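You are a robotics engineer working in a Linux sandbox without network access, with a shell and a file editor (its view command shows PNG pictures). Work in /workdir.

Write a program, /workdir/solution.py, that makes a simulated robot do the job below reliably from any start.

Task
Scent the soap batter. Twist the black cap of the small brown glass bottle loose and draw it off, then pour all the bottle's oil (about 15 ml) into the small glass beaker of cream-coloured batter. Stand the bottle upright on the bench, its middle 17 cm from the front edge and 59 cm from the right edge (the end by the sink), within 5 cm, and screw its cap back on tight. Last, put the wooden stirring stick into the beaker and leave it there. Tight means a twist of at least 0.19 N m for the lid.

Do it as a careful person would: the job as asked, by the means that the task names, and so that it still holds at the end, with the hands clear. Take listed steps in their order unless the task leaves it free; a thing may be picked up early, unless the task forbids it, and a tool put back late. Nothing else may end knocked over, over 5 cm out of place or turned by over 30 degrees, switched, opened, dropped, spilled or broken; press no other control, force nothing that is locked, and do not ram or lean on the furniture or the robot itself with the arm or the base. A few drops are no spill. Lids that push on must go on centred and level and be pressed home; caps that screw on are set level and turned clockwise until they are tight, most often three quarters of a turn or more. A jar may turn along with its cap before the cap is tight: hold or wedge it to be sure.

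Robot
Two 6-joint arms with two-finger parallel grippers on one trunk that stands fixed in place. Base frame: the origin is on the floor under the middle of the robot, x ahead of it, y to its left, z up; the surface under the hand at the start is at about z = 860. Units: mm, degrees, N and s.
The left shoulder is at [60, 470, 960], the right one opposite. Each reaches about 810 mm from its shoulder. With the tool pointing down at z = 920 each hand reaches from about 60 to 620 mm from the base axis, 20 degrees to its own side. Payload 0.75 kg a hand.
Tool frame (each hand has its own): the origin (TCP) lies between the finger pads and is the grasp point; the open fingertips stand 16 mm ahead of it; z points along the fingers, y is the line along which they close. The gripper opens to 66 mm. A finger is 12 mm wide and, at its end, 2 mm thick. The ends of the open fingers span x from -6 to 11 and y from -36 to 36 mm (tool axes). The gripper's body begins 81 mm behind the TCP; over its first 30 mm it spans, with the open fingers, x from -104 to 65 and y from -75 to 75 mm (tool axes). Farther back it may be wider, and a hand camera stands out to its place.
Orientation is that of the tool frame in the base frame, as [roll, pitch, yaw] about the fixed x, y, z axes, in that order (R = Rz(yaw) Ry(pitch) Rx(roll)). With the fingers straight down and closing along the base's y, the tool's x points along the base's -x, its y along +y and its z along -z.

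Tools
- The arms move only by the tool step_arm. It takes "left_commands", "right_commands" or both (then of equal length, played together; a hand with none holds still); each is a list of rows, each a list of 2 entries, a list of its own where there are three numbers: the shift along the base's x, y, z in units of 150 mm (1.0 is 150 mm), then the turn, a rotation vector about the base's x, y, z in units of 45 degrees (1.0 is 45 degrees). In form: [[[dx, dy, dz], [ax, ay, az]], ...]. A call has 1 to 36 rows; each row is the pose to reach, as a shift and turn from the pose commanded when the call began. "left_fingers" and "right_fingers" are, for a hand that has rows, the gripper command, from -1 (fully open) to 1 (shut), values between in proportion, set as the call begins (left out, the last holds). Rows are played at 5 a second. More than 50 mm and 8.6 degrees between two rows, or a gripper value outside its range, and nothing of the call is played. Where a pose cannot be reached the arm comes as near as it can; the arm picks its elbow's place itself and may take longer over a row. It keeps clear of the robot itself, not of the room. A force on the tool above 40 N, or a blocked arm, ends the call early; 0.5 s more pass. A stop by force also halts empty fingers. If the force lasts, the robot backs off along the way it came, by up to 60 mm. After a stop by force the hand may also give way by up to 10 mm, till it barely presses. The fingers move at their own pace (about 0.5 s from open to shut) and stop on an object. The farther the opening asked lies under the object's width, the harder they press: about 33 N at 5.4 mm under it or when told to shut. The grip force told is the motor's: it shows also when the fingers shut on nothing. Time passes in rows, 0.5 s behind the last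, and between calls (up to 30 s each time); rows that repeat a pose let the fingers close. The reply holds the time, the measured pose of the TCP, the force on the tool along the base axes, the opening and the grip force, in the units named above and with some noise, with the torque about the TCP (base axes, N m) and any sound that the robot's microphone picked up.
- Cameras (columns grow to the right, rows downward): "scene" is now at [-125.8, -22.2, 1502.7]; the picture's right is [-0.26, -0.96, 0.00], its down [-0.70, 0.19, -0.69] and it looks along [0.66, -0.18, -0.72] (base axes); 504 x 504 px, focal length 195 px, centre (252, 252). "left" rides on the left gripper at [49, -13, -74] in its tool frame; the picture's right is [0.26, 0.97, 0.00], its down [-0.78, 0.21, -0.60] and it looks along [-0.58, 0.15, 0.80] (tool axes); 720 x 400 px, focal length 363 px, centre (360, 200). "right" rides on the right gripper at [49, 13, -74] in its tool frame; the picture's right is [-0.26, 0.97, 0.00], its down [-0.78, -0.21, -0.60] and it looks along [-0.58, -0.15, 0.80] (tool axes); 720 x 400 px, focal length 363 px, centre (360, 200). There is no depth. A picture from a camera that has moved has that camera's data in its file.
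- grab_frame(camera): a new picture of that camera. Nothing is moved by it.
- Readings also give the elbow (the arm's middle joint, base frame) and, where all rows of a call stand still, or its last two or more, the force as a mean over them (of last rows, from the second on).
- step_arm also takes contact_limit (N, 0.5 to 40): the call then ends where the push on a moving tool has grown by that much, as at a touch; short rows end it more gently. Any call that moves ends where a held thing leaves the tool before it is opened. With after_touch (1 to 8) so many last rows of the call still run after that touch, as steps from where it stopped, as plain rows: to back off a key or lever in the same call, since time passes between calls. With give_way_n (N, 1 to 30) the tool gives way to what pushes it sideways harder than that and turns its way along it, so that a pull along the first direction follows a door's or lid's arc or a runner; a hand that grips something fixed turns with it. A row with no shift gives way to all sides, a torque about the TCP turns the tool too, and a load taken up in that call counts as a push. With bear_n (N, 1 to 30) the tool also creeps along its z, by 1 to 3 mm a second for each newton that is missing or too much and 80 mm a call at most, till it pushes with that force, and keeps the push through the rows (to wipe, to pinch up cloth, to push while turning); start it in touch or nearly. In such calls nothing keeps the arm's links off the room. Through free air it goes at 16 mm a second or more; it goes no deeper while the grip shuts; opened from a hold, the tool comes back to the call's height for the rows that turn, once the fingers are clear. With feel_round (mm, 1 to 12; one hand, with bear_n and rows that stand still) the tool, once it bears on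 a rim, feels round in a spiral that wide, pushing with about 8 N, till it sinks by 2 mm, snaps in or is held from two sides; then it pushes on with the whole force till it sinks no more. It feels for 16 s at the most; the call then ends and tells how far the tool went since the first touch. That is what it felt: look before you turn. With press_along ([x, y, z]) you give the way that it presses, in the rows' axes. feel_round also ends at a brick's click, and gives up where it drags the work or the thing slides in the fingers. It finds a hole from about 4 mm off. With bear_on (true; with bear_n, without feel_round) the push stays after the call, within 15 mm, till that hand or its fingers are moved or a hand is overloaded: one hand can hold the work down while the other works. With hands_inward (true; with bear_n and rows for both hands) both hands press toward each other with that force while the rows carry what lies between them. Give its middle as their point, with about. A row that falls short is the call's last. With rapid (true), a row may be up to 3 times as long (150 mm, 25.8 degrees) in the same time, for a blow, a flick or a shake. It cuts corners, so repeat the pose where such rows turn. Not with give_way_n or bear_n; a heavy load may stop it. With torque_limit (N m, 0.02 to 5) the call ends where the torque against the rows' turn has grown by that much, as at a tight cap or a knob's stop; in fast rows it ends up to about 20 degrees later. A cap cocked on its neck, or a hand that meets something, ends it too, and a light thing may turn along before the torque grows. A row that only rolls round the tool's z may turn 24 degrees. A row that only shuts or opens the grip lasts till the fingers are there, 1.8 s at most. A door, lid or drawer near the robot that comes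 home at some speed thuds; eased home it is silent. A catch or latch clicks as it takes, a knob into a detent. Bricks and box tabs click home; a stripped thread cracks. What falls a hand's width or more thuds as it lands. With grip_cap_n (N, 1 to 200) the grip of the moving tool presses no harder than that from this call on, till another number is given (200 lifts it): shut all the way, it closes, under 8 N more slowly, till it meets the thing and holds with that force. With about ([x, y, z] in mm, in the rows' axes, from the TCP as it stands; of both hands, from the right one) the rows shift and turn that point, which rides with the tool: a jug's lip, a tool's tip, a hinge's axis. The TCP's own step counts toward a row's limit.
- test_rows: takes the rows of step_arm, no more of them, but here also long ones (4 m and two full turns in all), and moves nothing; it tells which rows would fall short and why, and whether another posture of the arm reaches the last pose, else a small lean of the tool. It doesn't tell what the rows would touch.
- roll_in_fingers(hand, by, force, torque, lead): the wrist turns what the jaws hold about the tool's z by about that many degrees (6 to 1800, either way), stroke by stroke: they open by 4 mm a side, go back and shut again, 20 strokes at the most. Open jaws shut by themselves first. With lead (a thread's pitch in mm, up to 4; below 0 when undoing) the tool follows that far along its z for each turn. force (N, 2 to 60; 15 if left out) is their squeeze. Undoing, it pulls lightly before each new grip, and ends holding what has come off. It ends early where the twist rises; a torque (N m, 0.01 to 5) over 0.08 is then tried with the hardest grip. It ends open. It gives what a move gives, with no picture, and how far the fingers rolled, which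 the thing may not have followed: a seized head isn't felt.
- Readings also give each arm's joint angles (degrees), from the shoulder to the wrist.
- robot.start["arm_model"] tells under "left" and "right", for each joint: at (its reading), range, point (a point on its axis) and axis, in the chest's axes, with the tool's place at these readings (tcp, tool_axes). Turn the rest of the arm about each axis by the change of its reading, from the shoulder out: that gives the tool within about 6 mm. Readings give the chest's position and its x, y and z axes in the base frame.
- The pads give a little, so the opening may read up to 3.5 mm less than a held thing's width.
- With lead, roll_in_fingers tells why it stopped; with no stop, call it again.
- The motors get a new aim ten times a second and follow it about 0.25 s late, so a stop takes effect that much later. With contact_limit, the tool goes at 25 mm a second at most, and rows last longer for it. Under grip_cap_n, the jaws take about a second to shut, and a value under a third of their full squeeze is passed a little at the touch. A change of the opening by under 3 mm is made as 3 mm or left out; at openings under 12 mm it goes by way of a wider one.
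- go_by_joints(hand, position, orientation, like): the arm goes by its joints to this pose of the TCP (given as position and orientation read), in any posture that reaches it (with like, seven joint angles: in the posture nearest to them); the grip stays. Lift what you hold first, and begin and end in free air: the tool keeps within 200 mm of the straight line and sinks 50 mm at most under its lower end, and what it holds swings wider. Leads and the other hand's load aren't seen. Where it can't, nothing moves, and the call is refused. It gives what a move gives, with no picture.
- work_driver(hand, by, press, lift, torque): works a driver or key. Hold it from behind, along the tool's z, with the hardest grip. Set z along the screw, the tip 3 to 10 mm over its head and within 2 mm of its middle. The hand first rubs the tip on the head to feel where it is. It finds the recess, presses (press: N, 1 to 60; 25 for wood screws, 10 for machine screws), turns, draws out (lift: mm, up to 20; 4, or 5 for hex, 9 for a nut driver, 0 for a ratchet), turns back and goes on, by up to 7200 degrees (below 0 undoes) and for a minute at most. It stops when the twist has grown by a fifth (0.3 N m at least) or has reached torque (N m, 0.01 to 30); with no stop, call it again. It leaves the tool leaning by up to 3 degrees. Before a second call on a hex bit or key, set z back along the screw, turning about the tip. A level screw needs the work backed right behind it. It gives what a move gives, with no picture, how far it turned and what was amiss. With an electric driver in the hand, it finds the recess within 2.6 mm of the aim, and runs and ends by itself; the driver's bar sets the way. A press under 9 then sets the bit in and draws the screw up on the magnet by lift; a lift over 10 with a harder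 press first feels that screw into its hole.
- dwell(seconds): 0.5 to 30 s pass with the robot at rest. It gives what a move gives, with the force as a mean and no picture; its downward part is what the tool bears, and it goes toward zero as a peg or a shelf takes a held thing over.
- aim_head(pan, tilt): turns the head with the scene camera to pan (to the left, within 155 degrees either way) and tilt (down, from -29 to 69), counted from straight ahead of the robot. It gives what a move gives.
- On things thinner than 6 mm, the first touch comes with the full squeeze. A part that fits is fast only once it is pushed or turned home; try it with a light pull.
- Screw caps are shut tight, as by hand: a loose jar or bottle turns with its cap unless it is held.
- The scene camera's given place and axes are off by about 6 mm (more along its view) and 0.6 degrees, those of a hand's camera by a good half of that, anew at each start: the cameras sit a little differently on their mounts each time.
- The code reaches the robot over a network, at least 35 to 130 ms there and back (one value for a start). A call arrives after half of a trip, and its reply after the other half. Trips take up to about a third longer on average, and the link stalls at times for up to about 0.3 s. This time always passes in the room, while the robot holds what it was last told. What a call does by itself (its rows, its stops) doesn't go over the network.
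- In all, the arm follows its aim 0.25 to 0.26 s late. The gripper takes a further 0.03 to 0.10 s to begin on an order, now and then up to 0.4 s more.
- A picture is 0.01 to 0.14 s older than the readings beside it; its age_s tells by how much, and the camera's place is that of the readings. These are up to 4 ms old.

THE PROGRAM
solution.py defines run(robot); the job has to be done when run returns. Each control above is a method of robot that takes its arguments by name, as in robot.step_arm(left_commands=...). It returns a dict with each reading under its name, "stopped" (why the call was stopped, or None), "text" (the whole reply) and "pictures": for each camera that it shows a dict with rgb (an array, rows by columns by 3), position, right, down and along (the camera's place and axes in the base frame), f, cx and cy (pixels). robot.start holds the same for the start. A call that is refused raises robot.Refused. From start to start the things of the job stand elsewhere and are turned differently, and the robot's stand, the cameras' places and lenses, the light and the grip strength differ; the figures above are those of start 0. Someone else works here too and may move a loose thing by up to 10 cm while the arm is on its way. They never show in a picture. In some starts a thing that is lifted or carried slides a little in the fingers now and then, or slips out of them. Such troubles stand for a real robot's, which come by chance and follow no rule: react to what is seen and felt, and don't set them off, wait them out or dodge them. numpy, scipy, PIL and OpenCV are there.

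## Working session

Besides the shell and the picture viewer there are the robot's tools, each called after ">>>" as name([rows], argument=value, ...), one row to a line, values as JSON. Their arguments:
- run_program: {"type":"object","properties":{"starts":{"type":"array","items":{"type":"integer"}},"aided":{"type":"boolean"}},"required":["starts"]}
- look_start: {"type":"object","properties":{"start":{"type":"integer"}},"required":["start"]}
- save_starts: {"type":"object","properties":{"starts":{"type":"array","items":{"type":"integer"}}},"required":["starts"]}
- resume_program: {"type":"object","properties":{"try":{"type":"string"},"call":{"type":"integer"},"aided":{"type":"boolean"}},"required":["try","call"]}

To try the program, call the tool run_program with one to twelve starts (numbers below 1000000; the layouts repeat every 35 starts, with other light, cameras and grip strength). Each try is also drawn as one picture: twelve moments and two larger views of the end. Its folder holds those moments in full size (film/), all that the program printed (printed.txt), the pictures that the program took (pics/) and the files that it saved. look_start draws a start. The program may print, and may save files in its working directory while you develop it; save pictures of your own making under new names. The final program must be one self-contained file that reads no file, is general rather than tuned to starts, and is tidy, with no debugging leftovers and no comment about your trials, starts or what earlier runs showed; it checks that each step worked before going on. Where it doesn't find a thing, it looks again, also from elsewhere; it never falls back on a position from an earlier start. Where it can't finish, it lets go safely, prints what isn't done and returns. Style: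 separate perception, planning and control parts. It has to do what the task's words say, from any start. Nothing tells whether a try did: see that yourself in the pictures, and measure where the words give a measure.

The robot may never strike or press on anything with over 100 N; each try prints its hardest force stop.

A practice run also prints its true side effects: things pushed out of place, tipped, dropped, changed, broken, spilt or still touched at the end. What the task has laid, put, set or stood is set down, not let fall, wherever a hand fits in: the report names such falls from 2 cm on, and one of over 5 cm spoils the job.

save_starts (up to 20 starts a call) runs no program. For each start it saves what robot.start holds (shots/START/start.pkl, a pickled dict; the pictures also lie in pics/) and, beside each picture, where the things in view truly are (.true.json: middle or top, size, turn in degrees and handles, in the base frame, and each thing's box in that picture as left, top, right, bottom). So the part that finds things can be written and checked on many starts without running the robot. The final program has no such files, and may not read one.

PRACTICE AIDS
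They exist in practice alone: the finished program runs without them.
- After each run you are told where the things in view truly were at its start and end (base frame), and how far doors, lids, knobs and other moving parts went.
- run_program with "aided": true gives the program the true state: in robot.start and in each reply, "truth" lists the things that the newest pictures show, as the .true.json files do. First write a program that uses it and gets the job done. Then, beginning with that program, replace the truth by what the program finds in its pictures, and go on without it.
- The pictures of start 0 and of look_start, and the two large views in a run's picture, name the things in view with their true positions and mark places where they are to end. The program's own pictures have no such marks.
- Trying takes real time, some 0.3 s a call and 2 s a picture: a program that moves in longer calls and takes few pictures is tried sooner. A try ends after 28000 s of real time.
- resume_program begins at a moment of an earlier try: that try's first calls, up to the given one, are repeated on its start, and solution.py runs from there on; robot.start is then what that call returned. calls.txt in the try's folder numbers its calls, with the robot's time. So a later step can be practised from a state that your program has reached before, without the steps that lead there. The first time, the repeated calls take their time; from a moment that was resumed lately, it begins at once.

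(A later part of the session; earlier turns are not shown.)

```bash
cd /workdir && sed -n 420,560p src/s6_job.py; cat src/s4_plan.py
```

```text
        if self.screwed < 140:
            left.grip(36)
            self.unscrew_cap(first, last)
            raise Trouble("the cap was cocked on the neck")
        bottle.looks = SHUT_BOTTLE
        left.grip(FULL_OPENING)
        self.scout.confirm(left, bottle)
        self.withdraw(left)
        right.lower_onto(right.pose, 4)
        self.release(right)
        right.line(over_hold(right.pose))
        self.scout.confirm(right, bottle)
        right.park()

    def set_cap_on(self, heading):
        """Feels the held cap onto the bottle's neck, and lets it settle there."""
        left, bottle, axes = self.left, self.bottle, attitude(heading, 90)
        cap = self.see_load(left)
        left.line(levelled(axes, cap, bottle.foot + 140 * UP))
        self.scout.confirm(left, bottle)
        for mouth in spiral(bottle.foot + BOTTLE_HEIGHT * UP, 5):
            over = levelled(axes, cap, mouth + 4 * UP)
            left.line(over, 40)
            left.settle(over, 0.6)
            left.line(over.shifted(-10 * UP), 15)
            if left.pose.out(cap.p)[2] < mouth[2] - 3.5:
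                break
        else:
            raise Trouble("the cap does not go onto the neck")
        left.line(levelled(axes, cap, at_height(left.pose.out(cap.p), BENCH_Z + CAP_TOP_LOOSE - CAP_HEIGHT - 1)), 12)
        self.loads[left], self.screwed = None, 0.0
        self.cap.missing, bottle.looks = True, LOOSELY_CAPPED_BOTTLE
        left.grip(40)
        self.scout.confirm(left, bottle)
        left.settle(cap_pose(bottle.foot + (CAP_TOP_LOOSE - 0.5) * UP, heading))

    def screw_cap_tight(self, first, last):
        """Turns the cap, in ever smaller steps, till the twist is well over what counts as tight."""
        left = self.left
        left.lean(-UP, 0.7)
        self.pinch(left, self.bottle, CAP_GRIP)
        done = twist = firm = 0
        while twist < 1.85 * TIGHT_TWIST and firm < 4:
            if self.screwed > 720:
                self.screwed = 0.0
                raise Trouble("the cap does not get tight")
            step = 15 if twist < 0.9 * TIGHT_TWIST else 5
            if done + step > last - first + 3:
                left.grip(36)
                left.roll(-done)
                self.pinch(left, self.bottle, CAP_GRIP)
                done = 0
            twist = left.roll(step, THREAD_PITCH * step / 360)
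            self.screwed, done, firm = self.screwed + step, done + step, firm + (twist > 1.4 * TIGHT_TWIST)

    def check_bottle(self):
        """Looks that the bottle still stands at its place, and brings it back if not."""
        self.scout.search(self.left, self.bottle)
        if norm(self.bottle.foot - self.place) > 0.85 * PLACE_TOLERANCE:
            self.bring_bottle()
        self.left.park()

    # ---------------------------------------------------------------- the stick

    def take_stick(self, views):
        """Draws the stick, which the pictures show, out of its pot with the right hand."""
        right, stick = self.right, self.stick
        grasp = needed(plan_stick_grasp(right.model, stick.pose), "get at the stick")
        right.swing(before_stick(grasp))
        views.append(self.scout.confirm(right, stick))
        stick.note(find_standing(views, stick.guises, stick.pose, NEAR, lean=5))
        grasp = needed(plan_stick_grasp(right.model, stick.pose), "get at the stick")
        right.line(grasp, 50)
        right.settle(grasp, 1.5)
        self.pinch(right, stick, STICK_GRIP)
        self.take(right, stick, stick.pose)
        right.line(out_of_pot(right.pose, stick.pose))

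    def put_stick(self):
        left, right, beaker = self.left, self.right, self.beaker

        def plan():
            return needed(plan_stick_drop(right.model, self.see_load(right), beaker.foot, self.bottle.foot), "reach into the beaker")

        if beaker.missing:
            self.scout.search(left, beaker)
            left.park()
        if not self.holds(right, self.stick):
            views = self.scout.search_stick(right, self.stick)
            if stands_in(self.stick.pose, beaker.foot):
                return right.park()
            self.take_stick(views)
        over, down = plan()
        right.line(right.pose.shifted([min(over.p[0] - right.pose.p[0], 0), 0, 0]))
        right.line(over)
        left.swing(needed(plan_watch(left.model, beaker.foot, [over, down]), "watch the beaker"))
        before = self.scout.confirm(left, beaker)
        over, down = plan()
        right.line(over)
        right.line(down.shifted(20 * UP), 50)
        right.line(down.shifted(-2 * UP), 15)
        self.release(right)
        right.line(right.pose.shifted(70 * UP))
        if not stick_has_come(before, self.scout.look(left), beaker.foot):
            raise Trouble("the stick is not seen in the beaker")
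        left.park()
        right.park()


def attempt(job, step):
    """Tries a step, and again after a trouble. Tells whether it has worked."""
    for count in range(ATTEMPTS):
        try:
            if count:
                job.regroup()
            step()
            return True
        except Trouble as trouble:
            print(f"Trouble: {trouble}.")
    return False


def run(robot):
    job = Job(robot)
    steps = job.steps()
    for name in list(steps):
        if not attempt(job, steps[name]):
            attempt(job, job.let_go)
            print("Not done:", "; ".join(steps) + ".")
            return
        del steps[name]
    print("The job is done.")
# ======================================================================== planning

PARKED = {"left": Pose(np.array([290.0, 350, 1130]), attitude(60, 90)),
          "right": Pose(np.array([350.0, -260, 1090]), attitude(15, 45))}
FREE_HEIGHT = BENCH_Z + BEAKER_HEIGHT + 22      # above all that stands on the bench's front half

# The right hand holds the bottle from behind and above, low enough to leave the cap free.
HOLD_PITCH, HOLD_HEIGHT, HOLD_POINT = 37.0, 33.0, np.array([4.0, 0.0, 9.0])
# The left hand holds the cap from above. It turns between these headings, counted from the right
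# hand's, without meeting the right hand's camera.
CAP_POINT, STROKE_ENDS = np.array([1.0, 0.0, 1.5]), (-10.0, 50.0)
STICK_POINT, STICK_HOLD_HEIGHT = np.array([4.0, 0.0, 5.0]), 165.0

# Views for the survey: heading, pitch and roll of the hand, the place on the bench, its distance.
SURVEY_VIEWS = {
    "left": [(180, 90, 0, (360, 110), 310), (120, 100, 0, (350, 100), 290), (70, 80, 0, (350, 100), 280),
             (10, 78, 0, (350, 130), 280), (35, 90, 0, (350, 130), 270)],
    "right": [(180, 90, 0, (380, -130), 330), (125, 85, 0, (300, -400), 330), (110, 85, 0, (350, -90), 300),
              (40, 60, 0, (350, 20), 290), (20, 40, 25, (350, 90), 300), (42, 34, -20, (380, 70), 310),
              (15, 35, 0, (500, -20), 340)]}
# Where on the bench the search for the stick goes on, one place after another.
STICK_SEARCH = [(700, -250), (650, -50), (520, -380), (480, -150)]


def lowest(pose):
    return pose.out(HAND)[:, 2].min()


def viewing(model, axes, target, distance, rise=0.3):
    """The tool pose from which the camera sees a target above the middle of its picture."""
    return placed(axes, model.nominal_mount.out(unit(np.array([0, -rise, 1])) * distance), target)


def survey_poses(side, model, shift):
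    return [viewing(model, attitude(heading, pitch) @ rotation([0, 0, roll]), at_height(place, BENCH_Z) + shift, distance)
            for heading, pitch, roll, place, distance in SURVEY_VIEWS[side]]


def lookouts(model, target, pitch=35, distance=300):
    """Poses that show a target from one side after another."""
    straight = heading_of(target - model.kinematics.shoulder)
    poses = [viewing(model, attitude(straight + turn, pitch), target, distance) for turn in (-45, -12, 25, -28, 8)]
    return [pose for pose in poses if comfort(model, [pose]) > 0]


def comfort(model, poses):
    """1 if the arm takes all poses with ease; 0 or less if it is stretched or twisted at one."""
    worst = 1.0
    for pose in poses:
        q = model.joints(pose)
        if q is None:
            return -9.0
        worst = min(worst, (q[2] - 30) / 22, (160 - q[2]) / 20, (q[4] - 11) / 14, (122 - q[4]) / 8,
                    (66 - q[1]) / 10, (168 - abs(q[3])) / 20, (168 - abs(q[5])) / 15)
    return worst


def room(poses, beaker):
    """1 if the hand stays well off the beaker at all poses; 0 or less if it all but touches."""
    points = np.concatenate([pose.out(HAND) for pose in poses])
    beside = norm(points[:, :2] - beaker[:2]) - BEAKER_RADIUS - 5
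    above = points[:, 2] - BENCH_Z - BEAKER_HEIGHT
    return min((np.maximum(beside, above).min() - 8) / 22, 1.0)


def apart(pose, others):
    """1 if a hand at a pose stays well off the other hand at all of its poses; 0 or less if it comes near."""
    points = np.concatenate([other.out(HAND) for other in others])
    return min((norm(pose.out(HAND)[:, None] - points).min() - 50) / 30, 1.0)


def levelled(axes, load, foot):
    """The tool pose, with nearly these axes, that has a held thing upright with its foot at a point."""
    return placed(rotation(turn_between(axes @ load.R[:, 2], UP)) @ axes, load.p, foot)


def best(options):
    """Of (margin, cost, plan) options, the plan with the best margin less cost; None if none has a margin."""
    options = [option for option in options if option[0] > 0]
    return max(options, key=lambda option: option[0] - option[1])[2] if options else None


def hold_pose(foot, heading):
    return placed(attitude(heading, HOLD_PITCH), HOLD_POINT, foot + HOLD_HEIGHT * UP)


def over_hold(hold, share=1.0):
    """A pose on the right hand's way down to the bottle."""
    return hold.shifted(share * (110 * UP - 45 * level(heading_of(hold.R[:, 2]))))


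def cap_pose(top, heading):
    return placed(attitude(heading, 90), CAP_POINT, top)


def hold_options(models, foot, beaker):
    """Ways for the right hand to hold a standing bottle while the left hand works its cap."""
    for heading in range(-10, 80, 5):
        way = [over_hold(hold_pose(foot, heading), share) for share in (0, 0.2, 0.4, 0.6, 1)]
        caps = [cap_pose(foot + height * UP, heading + end) for end in STROKE_ENDS for height in (80, 160)]
        margin = min(comfort(models["right"], way), comfort(models["left"], caps), room(way, beaker))
        yield margin, abs(heading - 30) / 200, heading


def plan_hold(models, foot, beaker):
    """The right hand's heading for a standing bottle; None if the hand cannot get at it."""
    return best(hold_options(models, foot, beaker))


def around(middle, radii, headings=range(0, 360, 45)):
    return [middle + radius * level(heading) for radius in radii for heading in (headings if radius else [0])]


def spiral(middle, reach):
    """Points some 1.8 mm apart that cover a disc, from its middle outward."""
    return [middle + np.sqrt(k) * level(137.5 * k) for k in range(int(reach ** 2) + 1)]


def plan_stand(models, place, beaker):
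    """The spot and heading for standing the bottle that suit both hands, as near the place as can be."""
    return best((margin, cost + (norm(spot - place) / 42) ** 2, (spot, heading))
                for spot in around(place, (0, 12, 24, 34)) for margin, cost, heading in hold_options(models, spot, beaker))


def plan_from_above(model, top, beaker, other_hand):
    """The left hand's heading for taking or leaving something by the cap, and that heading's margin."""
    options = []
    for heading in range(-20, 100, 20):
        way = [cap_pose(top + height * UP, heading) for height in (0, 120)]
        margin = min(comfort(model, way), room(way, beaker), *(apart(pose, [other_hand]) for pose in way))
        options.append((margin, abs(heading - 20) / 300, (heading, margin)))
    return best(options)


def plan_cap_spot(model, spots, place, beaker, other_hand):
    """A spot and heading for putting the cap aside, out of the way of the bottle's place."""
    plans = [(spot, plan_from_above(model, spot + CAP_HEIGHT * UP, beaker, other_hand)) for spot in spots]
    return best((min(plan[1], (norm(spot - place) - 130) / 40), norm(spot - place) / 1000, (spot, plan[0]))
                for spot, plan in plans if plan)


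def pour_poses(heading, bottle, beaker, short):
    """Poses, 3 degrees of roll apart, that turn the held bottle over with its mouth above the beaker.

    short: how far the mouth stays short of the beaker's middle, to spare the arm's reach.
    """
    mouth = bottle.out(BOTTLE_HEIGHT * UP)
    ring = BOTTLE_RADIUS * np.array([level(angle) for angle in range(0, 360, 45)])
    outside = np.concatenate([hand_points(2 * BOTTLE_RADIUS), bottle.out(ring), bottle.out(ring + 50 * UP)])
    poses, lacks = [], []
    for roll in np.linspace(0, 180, 61):
        axes = attitude(heading, np.interp(roll, [0, 60], [HOLD_PITCH, 5])) @ rotation([0, 0, roll])
        throw = (axes @ bottle.R[:, 2]) * [5, 5, 0]
        back = (short + np.interp(roll, [0, 54], [55, 0])) * level(heading)
        height = BEAKER_HEIGHT + np.interp(roll, [0, 45, 85, 180], [115, 85, 42, 38])
        poses.append(placed(axes, mouth, at_height(beaker, BENCH_Z + height) - throw - back))
        points = poses[-1].out(outside)
        near = norm(points[:, :2] - beaker[:2]) < BEAKER_RADIUS + 15
        lacks.append(max(BENCH_Z + BEAKER_HEIGHT + 14 - points[near, 2].min(initial=np.inf), 0))
    lifts = uniform_filter1d(maximum_filter1d(np.array(lacks, float), 5), 5)
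    return [pose.shifted(lift * UP) for pose, lift in zip(poses, lifts)]


def plan_pour(model, bottle, beaker):
    options = [(abs(heading - 15) / 150 + short / 40, pour_poses(heading, bottle, beaker, short))
               for heading in range(-15, 44, 4) for short in (0, 6, 12)]
    return best((comfort(model, poses[::4]), cost, poses) for cost, poses in options)


def plan_watch(model, beaker, other_hand):
    """A pose from which the left camera sees the beaker while the right hand takes its poses."""
    target = at_height(beaker, BENCH_Z + 80)
    options = [(abs(heading + 90) / 100 + distance / 400, viewing(model, attitude(heading, 30), target, distance))
               for heading in range(-110, -50, 5) for distance in (330, 380)]
    return best((min(comfort(model, [pose]), apart(pose, other_hand)), cost, pose) for cost, pose in options)


def before_stick(grasp):
    return grasp.shifted(25 * UP - 70 * level(heading_of(grasp.R[:, 2])))


def out_of_pot(grasp, stick):
    return grasp.shifted((POT_HEIGHT + 30) * stick.R[:, 2])


def plan_stick_grasp(model, stick):
    """A grasp of the stick's upper end from which it can be drawn out of its pot."""
    options, lean = [], rotation(turn_between(UP, stick.R[:, 2]))
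    for heading in range(-20, 45, 5):
        for pitch in range(0, 40, 5):
            grasp = placed(lean @ attitude(heading, pitch), STICK_POINT, stick.out(STICK_HOLD_HEIGHT * UP))
            margin = min(comfort(model, [before_stick(grasp), grasp, out_of_pot(grasp, stick)]), (lowest(grasp) - BENCH_Z - 60) / 20)
            options.append((margin, abs(heading) / 60 + abs(pitch - 20) / 150, grasp))
    return best(options)


def plan_stick_drop(model, stick, beaker, bottle):
    """Poses with the held stick over the beaker, and on its floor, leaning almost to its rim."""
    options = []
    for heading in range(-20, 55, 5):
        for side in (-90, -135, 180):
            towards = level(heading + side)
            axes = attitude(heading, 20)
            axes = rotation(turn_between(axes @ stick.R[:, 2], UP + 0.28 * towards)) @ axes
            down = placed(axes, stick.p, at_height(beaker, BENCH_Z + BEAKER_FLOOR + 3) - 5 * towards)
            poses = [down.shifted((BEAKER_HEIGHT + 25) * UP), down]
            margin = min(comfort(model, poses), (lowest(down) - BENCH_Z - 42) / 20, room([down], bottle))
            options.append((margin, abs(heading - 10) / 150, poses))
    return best(options)
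```

```bash
cd /workdir && cat src/s3_detect.py src/s5_control.py
```

```text
# ======================================================================== perception: things

class Looks(NamedTuple):
    """How a round thing shows in a picture: marks on its edges, or on its thin dark lines.

    marks: for each its bearing from the camera's side, its radius, its height over the foot, and the
    way (outward, upward) from dark to light. shade: what counts as light. contrast: that of a clear
    mark. least: the match from which the thing counts as seen.
    """
    marks: np.ndarray
    height: float
    shade: np.ndarray
    contrast: float
    least: float
    line_width: float = 0.0


def arc(radius, height, way, first=-180, last=180, step=15):
    return [[bearing, radius, height, *way] for bearing in np.arange(first + step / 2, last, step)]


def flanks(radius, heights):
    return [[bearing, radius, height, 1, 0] for bearing in (-90, 90) for height in heights]


OUT, IN = (1, 0), (-1, 0)


def cap_looks(top, further_marks=()):
    marks = arc(10.8, top - 0.5, OUT, 90, 270) + arc(11.3, top - 17.8, OUT, -75, 75) + flanks(11.3, top - np.array([4, 9, 14]))
    return Looks(np.array([*marks, *further_marks]), top, BRIGHTNESS, 0.5, 0.42)


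def stick_looks(half_width):
    marks = flanks(half_width, np.arange(100, STICK_LENGTH, 8)) + arc(4, STICK_LENGTH, (0.7, 0.7), 120, 240, 20)
    return Looks(np.array(marks), STICK_LENGTH, -WARMTH, 0.25, 0.45)


SHOULDER_MARKS = arc(15.8, 45, OUT, -80, 80, 20) + arc(14.2, 44, IN, -80, 80, 20)
MOUTH_MARKS = arc(7.0, 80, IN) + arc(8.8, 79, OUT, 90, 270, 30)
CAP = cap_looks(CAP_HEIGHT)
SHUT_BOTTLE, LOOSELY_CAPPED_BOTTLE = cap_looks(CAP_TOP_TIGHT, SHOULDER_MARKS), cap_looks(CAP_TOP_LOOSE, SHOULDER_MARKS)
OPEN_BOTTLE = Looks(np.array(MOUTH_MARKS + SHOULDER_MARKS), BOTTLE_HEIGHT, BRIGHTNESS, 0.4, 0.3)
BEAKER = Looks(np.array(arc(BEAKER_RADIUS, BEAKER_HEIGHT, OUT, step=10)), BEAKER_HEIGHT, BRIGHTNESS, 0.15, 0.27, 2.6)
STICKS = [stick_looks(half_width) for half_width in (8.2, 6.2, 4.2)]


class Matcher:
    """Tells how well a picture shows a round thing at trial places, for trials up to slack mm off."""

    def __init__(self, view, looks, near, slack):
        self.camera, self.looks = view.camera, looks
        pixel = norm(near + looks.marks[:, 2].mean() * UP - view.camera.pose.p) / view.camera.focal
        dark = 0.3 + 0.9 * pixel
        light = dark + 2 * slack + looks.line_width / 2
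        self.gaps = (0, light, -light) if looks.line_width else (-dark, light)
        size = 2 * int(round(slack / pixel)) + 1
        self.image = cv2.erode(blur(view.shade(looks.shade), 0.7), cv2.getStructuringElement(cv2.MORPH_ELLIPSE, (size, size)))

    def points(self, origins, axes):
        """The pixels of the dark and of the light points, for each trial."""
        bearing, radius, height, outward, upward = self.looks.marks.T
        to_camera = self.camera.pose.p - origins
        across = np.cross(axes, to_camera)
        tangent = np.arcsin(np.minimum(radius / norm(across)[:, None], 0.7))
        bearing = np.radians(bearing) - tangent * np.sin(np.radians(bearing))
        turn = self.camera.pose.R
        side, front, axes = (unit(v) @ turn for v in (across, np.cross(across, axes), axes))
        radial = np.cos(bearing)[..., None] * front[:, None] + np.sin(bearing)[..., None] * side[:, None]
        for gap in self.gaps:
            local = (radius + gap * outward)[:, None] * radial + (height + gap * upward)[:, None] * axes[:, None] - (to_camera @ turn)[:, None]
            yield local[..., :2] / np.maximum(local[..., 2:], 1) * self.camera.focal + self.camera.centre

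    def contrasts(self, origins, axes):
        dark, *light = (sample(self.image, pixels, np.nan) for pixels in self.points(origins, axes))
        return np.maximum(np.nan_to_num(np.tanh((np.min(light, axis=0) - dark) / self.looks.contrast)), -0.3)

    def __call__(self, origins, axes):
        return self.contrasts(origins, axes).mean(1)


def locate(views, looks, guess, freedoms, stiffness=0.0):
    """The pose at which the pictures show a thing best, and how well the two clearest do (up to 1).

    freedoms: rows of (shift, change of the axis), each as far as the thing may be from the guess.
    stiffness: how much of the match it costs to use a freedom in full.
    """
    random, freedoms = np.random.default_rng(0), np.array(freedoms, float)
    spans = np.maximum(norm(freedoms[:, :3]), norm(freedoms[:, :3] + looks.height * freedoms[:, 3:]))

    def places(trials):
        return guess.p + trials @ freedoms[:, :3], unit(guess.R[:, 2] + trials @ freedoms[:, 3:])

    def merit(matchers, trials):
        matches = np.maximum([matcher(*places(trials)) for matcher in matchers], 0)
        return norm(matches.T) - stiffness * norm(trials) ** 2

    slack = float(np.clip(spans.max() / 8, 1, 2.5))
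    stages = [[Matcher(view, looks, guess.p, share * slack) for view in views] for share in (1, 0.4, 0)]
    trials = 2 * qmc.Halton(len(spans), scramble=False).random(int(np.clip(np.prod(1 + spans / slack) * 2, 300, 30000))) - 1
    scores, found = merit(stages[0], trials), []
    for _ in range(6):
        mean, spread = trials[scores.argmax()], np.diag(np.minimum(1.5 * slack / spans, 0.5) ** 2)
        scores[norm((trials - mean) * spans) < 4 * slack] = -9
        for matchers in np.repeat(np.arange(3), (3, 3, 5)):
            near = np.clip(random.multivariate_normal(mean, spread, 150), -1, 1)
            elite = near[merit(stages[matchers], near).argsort()[-15:]]
            mean, spread = elite.mean(0), 1.5 * np.cov(elite.T) + np.diag((0.1 * slack / spans) ** 2)
        found.append(mean)
    origins, axes = places(np.array(found)[[merit(stages[2], np.array(found)).argmax()]])
    pose = Pose(origins[0], rotation(turn_between(guess.R[:, 2], axes[0])) @ guess.R)
    clearest = np.maximum(sorted(matcher(origins, axes)[0] for matcher in stages[2])[-2:], 0)
    return pose, np.sqrt(np.mean(clearest ** 2))


def find_standing(views, guises, guess, reach, lean=0.0):
    """The pose of a thing on the bench, and which of its looks it has; None if it is not seen.

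    It may be up to reach mm from the guess, and lean up to so many degrees more.
    """
    flat, middle = np.eye(3)[:2], 0.7 * guises[0].height
    freedoms = [[*(reach * way), 0, 0, 0] for way in flat]
    freedoms += [np.radians(lean) * np.r_[-middle * way, way] for way in flat if lean]
    found = [(*locate(views, looks, guess, freedoms), looks) for looks in guises]
    pose, match, looks = max(found, key=lambda entry: entry[1])
    return (pose, looks) if match > looks.least else None


def find_anywhere(views, looks):
    """The likeliest pose of a thing that stands somewhere on the bench in front of the robot."""
    return locate(views, looks, upright([470, 0, BENCH_Z]), [[270, 0, 0, 0, 0, 0], [0, 400, 0, 0, 0, 0]])[0]


def stands_in(stick, beaker):
    """Whether the stick passes through the beaker's opening."""
    axis = stick.R[:, 2]
    at_rim = stick.p + axis * (BENCH_Z + BEAKER_HEIGHT - stick.p[2]) / axis[2]
    return norm((at_rim - beaker)[:2]) < BEAKER_RADIUS + 8


def find_in_hand(view, looks, last, slide=10.0, swing=12.0):
    """A held thing's pose in the tool frame: the last one, unless the picture shows that it has
    slid between the pads (by some mm) or swung there (by some degrees)."""
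    guess = view.tool.then(last)
    x, y, z = view.tool.R.T
    lean = np.radians(swing) * np.cross(y, guess.R[:, 2])
    pivot = (view.tool.out([4, 0, 8]) - guess.p) @ guess.R[:, 2]
    freedoms = np.array([[*(slide * x), 0, 0, 0], [*(1.5 * y), 0, 0, 0], [*(slide * z), 0, 0, 0], [*(-pivot * lean), *lean]])
    _, unmoved = locate([view], looks, guess, freedoms * np.array([[0.07], [0.5], [0.07], [0.07]]))
    pose, match = locate([view], looks, guess, freedoms, 0.1)
    return view.tool.inverse().then(pose) if match > max(unmoved + 0.1, looks.least) else last


def learn_bottle(view, foot):
    """The looks of the open bottle from this close: the clearest level edges on its shoulder and neck."""
    heights = np.arange(38, 80, 0.4)
    radii = np.interp(heights, [45, 52, 58, 61], [15.7, 13.5, 10, 9])
    marks = np.array([[bearing, r, z, 0.7 * way, -way] for bearing in range(-75, 76, 15) for way in (-1, 1) for r, z in zip(radii, heights)])
    looks = Looks(marks, BOTTLE_HEIGHT, BRIGHTNESS, 0.5, 0.42)
    contrasts = Matcher(view, looks, foot, 0).contrasts(foot[None], UP[None])[0]
    return looks._replace(marks=marks[(contrasts > 0.5) & (contrasts == maximum_filter1d(contrasts, 9))])


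def disc(radius):
    """Level points that cover a disc."""
    points = box(*2 * [np.linspace(-radius, radius, 11)], [0])
    return points[norm(points) <= radius]


def is_bare(views, spot):
    """Whether some picture shows nothing but bench top round a spot."""
    points = (spot + disc(45))[None]
    return any(sample(view.bare.astype(np.uint8), view.camera.project(points), 0).mean() > 0.9 for view in views)


def batter_tints(view, beaker):
    """How yellow the beaker's content shows, at points round where its surface is."""
    return sample(view.shade(WARMTH), view.camera.project([beaker + 60 * UP + disc(22)]), 0)[0]


def oil_has_come(before, after, beaker):
    return np.mean(batter_tints(after, beaker) > batter_tints(before, beaker) + 0.3) > 0.25


def stick_has_come(before, after, beaker):
    """Whether something now hides a part of the oil's surface."""
    return np.mean(batter_tints(after, beaker) < batter_tints(before, beaker) - 0.4) > 0.07


def find_edge(views, headings, distances, along):
    """A straight edge of the bench top: the heading that leads onto the bench, and the edge's distance
    from the base that way. None if too little of it is seen."""
    inward, sideways = (np.array([level(heading + turn) for heading in headings])[:, None, None] for turn in (0, 90))
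    line = distances[:, None, None] * inward + along[:, None] * sideways + BENCH_Z * UP
    seen = np.zeros(line.shape[:3])
    for view in views:
        image = blur(view.shade(BRIGHTNESS + WARMTH), 1)
        on, off = (sample(image, view.camera.project(line + step * inward), np.nan) for step in (4, -4))
        seen += np.nan_to_num(np.tanh((on - off) / 0.4))
    lengths = np.tanh(seen).sum(2) * (along[1] - along[0])
    i, j = np.unravel_index(lengths.argmax(), lengths.shape)
    return (headings[i], distances[j]) if lengths[i, j] > 150 else None


def find_place(views):
    """The bottle's place, measured from the bench's front and right edges."""
    front = find_edge(views, np.arange(-10, 10.5, 1), np.arange(100, 400, 3), np.arange(-450, 450, 12))
    right = front and find_edge(views, [front[0] + 90], np.arange(-750, -300, 3), -front[1] - np.arange(10, 450, 6)[::-1])
    if right is None:
        return None
    return (front[1] + PLACE_FROM_FRONT) * level(front[0]) + (right[1] + PLACE_FROM_RIGHT) * level(right[0]) + BENCH_Z * UP


# ======================================================================== control

STRETCHED = 45.0        # the elbow's angle below which an arm counts as stretched


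class Stopped(Trouble):
    """A move was cut short."""


class Link:
    """The robot's calls, and its newest readings."""

    def __init__(self, robot):
        self.robot, self.readings = robot, dict(robot.start)

    def call(self, name, **arguments):
        try:
            reply = getattr(self.robot, name)(**arguments)
        except self.robot.Refused as refusal:
            raise Trouble(f"{name} was refused: {refusal}") from refusal
        self.readings.update(reply)
        return reply


class Arm:
    """Moves one arm to true poses, making up for the sag and friction of its soft joints."""

    def __init__(self, link, side):
        self.link, self.side = link, side
        mount = self._reported().inverse().then(Camera.of(link.readings["pictures"][side]).pose)
        self.model = ArmModel(side, mount)
        self.kinematics = self.model.kinematics
        self.order, self.order_sure = self._reported(), False
        self.trim = np.zeros((2, 6))

    def reading(self, name):
        return self.link.readings[f"{self.side}_{name}"]

    def _reported(self):
        axes = Rotation.from_euler("xyz", self.reading("orientation"), degrees=True).as_matrix()
        return Pose(np.array(self.reading("position"), float), axes)

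    @property
    def joints(self):
        return self.kinematics.inverse(self._reported())

    @property
    def pose(self):
        return self.model.tool(self.joints)

    @property
    def opening(self):
        return self.reading("grip_width")

    def picture(self):
        reply = self.link.call("grab_frame", camera=self.side)
        return View(self.side, reply["pictures"][self.side], self.joints)

    def _fix_order(self):
        """Reckons the commanded pose from the joints, and makes sure of it by commanding it where that is allowed."""
        self.order = self.kinematics.forward(self._order_for(self.joints, 0))
        angles = Rotation.from_matrix(self.order.R).as_euler("xyz", degrees=True)
        try:
            self.link.call("go_by_joints", hand=self.side, position=self.order.p.tolist(),
                           orientation=angles.tolist(), like=self.reading("joint angles"))
            self.order_sure = True
        except Trouble:
            self.order_sure = False

    def _order_for(self, q, sense):
        """The command that brings the joints to q while they move in the given senses (0: at rest)."""
        elbow, wrist, tool = self.kinematics.chain(q)
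        outward = level(self.kinematics.sign * q[0])
        load = (wrist + tool.p) / 2
        at_shoulder, at_elbow = (load - self.kinematics.shoulder) @ outward / 1000, (load - elbow) @ outward / 1000
        sag = np.array([0, 2.7 * at_shoulder, 1.3 * at_elbow, 0, 0, 0])
        friction = np.array([0.2, 0.3 + 1.9 * at_shoulder, 0.62, 0.27, 0.33, 0.28])
        return q - sag + sense * friction + (self.trim[0] * (1 - sense) + self.trim[1] * (1 + sense)) / 2

    def _rows(self, orders):
        steps = map(self.order.step_to, orders)
        return {f"{self.side}_commands": [[(shift / 150).tolist(), (turn / 45).tolist()] for shift, turn in steps]}

    def _play(self, orders, **options):
        """Plays commanded poses as rows."""
        poses, last = [], self.order
        for order in orders:
            shift, turn = last.step_to(order)
            parts = int(max(norm(shift) / 45, norm(turn) / 8)) + 1
            poses += [last.towards(order, (k + 1) / parts) for k in range(parts)]
            last = order
        for start in range(0, len(poses), 36):
            part = poses[start:start + 36]
            reply = self.link.call("step_arm", **self._rows(part), **options)
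            self.order = part[-1]
            if reply["stopped"] or "out of reach" in reply["text"]:
                self._fix_order()
                raise Stopped(f"the {self.side} arm was stopped: {reply['stopped'] or 'out of reach'}")

    def may_go(self, poses):
        """Whether the robot, which keeps its arms apart by their readings, would take these poses."""
        orders = [self.kinematics.forward(self._order_for(self._joints_at(pose), 0)) for pose in poses]
        return "fall short" not in self.link.call("test_rows", **self._rows(orders))["text"]

    def follow(self, path, learn=0.0, resumes=2):
        """Leads the joints along a path and leaves them at rest at its end."""
        if not self.order_sure:
            self._fix_order()
        anchor, sense, orders = self.joints, np.zeros(6), []
        for q in path:
            moving = np.abs(q - anchor) > 0.04
            sense, anchor = np.where(moving, np.sign(q - anchor), sense), np.where(moving, q, anchor)
            orders.append(self._order_for(q, sense))
        orders += [orders[-1], self._order_for(path[-1], 0)]
        try:
            self._play([self.kinematics.forward(q) for q in orders])
        except Stopped as stop:
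            # In a stretched arm the joints' friction alone can read as a large force.
            if not resumes or "force" not in str(stop) or self.joints[2] > STRETCHED:
                raise
            nearest = norm(np.array(path) - self.joints).argmin()
            return self.follow(list(np.repeat(path[nearest:], 2, axis=0)), resumes=resumes - 1)
        lag = np.clip(path[-1] - self.joints, -0.6, 0.6)
        self.trim += learn * lag * np.array([sense < 0, sense > 0])

    def _joints_at(self, pose):
        q = self.model.joints(pose)
        if q is None:
            raise Trouble(f"a place is beyond the {self.side} arm's reach")
        return q

    def _shares(self, pose, speed):
        """Eased shares of the way to a pose, one for each row."""
        shift, turn = self.pose.step_to(pose)
        rows = int(max(norm(shift), 5 * norm(turn)) / (speed / 5)) + 2
        return (1 - np.cos(np.linspace(0, np.pi, rows + 1)[1:])) / 2

    def swing(self, pose, speed=130):
        """Goes to a pose with all joints turning evenly, the hand never lower than at either end."""
        start, end = self.joints, self._joints_at(pose)
        floor, path = min(lowest(self.pose), lowest(pose)), []
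        for share in self._shares(pose, speed):
            q = start + share * (end - start)
            tool = self.model.tool(q)
            raised = self.model.joints(tool.shifted(max(floor - lowest(tool), 0) * UP))
            path.append(q if raised is None else raised)
        self.follow(path)

    def line(self, pose, speed=80, **options):
        """Goes to a pose in a straight line."""
        start = self.pose
        self.through([start.towards(pose, share) for share in self._shares(pose, speed)], **options)

    def through(self, poses, **options):
        self.follow([self._joints_at(pose) for pose in poses], **options)

    def settle(self, pose, tolerance=0.8, tries=4):
        """Corrects the arm till it is at a nearby pose."""
        for _ in range(tries):
            shift, turn = self.pose.step_to(pose)
            if max(norm(shift), 1.5 * norm(turn)) < tolerance:
                break
            self.line(pose, 40, learn=0.7)

    def lower_onto(self, pose, most):
        """Goes down to a pose and on below it, till something bears the hand or its load."""
        for depth in np.arange(4, most + 4, 3):
            self.line(pose.shifted(-depth * UP), 12)
            if self.pose.p[2] - (pose.p[2] - depth) > 3:
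                self.lean(-UP, 0.5)
                return True
        return False

    def lean(self, direction, share):
        """Takes up a share of the joints' friction, so that the hand yields easily in one direction."""
        sense = np.clip((self._joints_at(self.pose.shifted(direction)) - self.joints) / 0.03, -1, 1)
        self._play([self.kinematics.forward(self._order_for(self.joints, share * sense))] * 2)

    def roll(self, angle, advance=0.0, speed=60):
        """Turns the last joint alone about the tool's z, advancing along it. Returns the twist felt then."""
        axis, rows = self.order.R[:, 2], int(abs(angle) / (speed / 5)) + 1
        end = self.order.turned(angle * axis, self.order.p).shifted(advance * axis)
        self._play([self.order.towards(end, (k + 1) / rows) for k in range(rows)] + [end] * 3)
        return -np.dot(self.reading("ft_torque"), axis)

    def grip(self, opening, force=200):
        """Sets the fingers; on a thing they stop and hold it with no more than the force."""
        command = float(np.clip(1 - 2 * opening / FULL_OPENING, -1, 1))
        self._play([self.order] * 3, grip_cap_n=force, **{f"{self.side}_fingers": command})
        return self.opening

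    def rise(self):
        """Goes straight up till the hand is over all that stands about."""
        if lowest(self.pose) < FREE_HEIGHT - 5:
            self.line(self.pose.shifted((FREE_HEIGHT - lowest(self.pose)) * UP))

    def park(self):
        self.rise()
        self.swing(PARKED[self.side])
```

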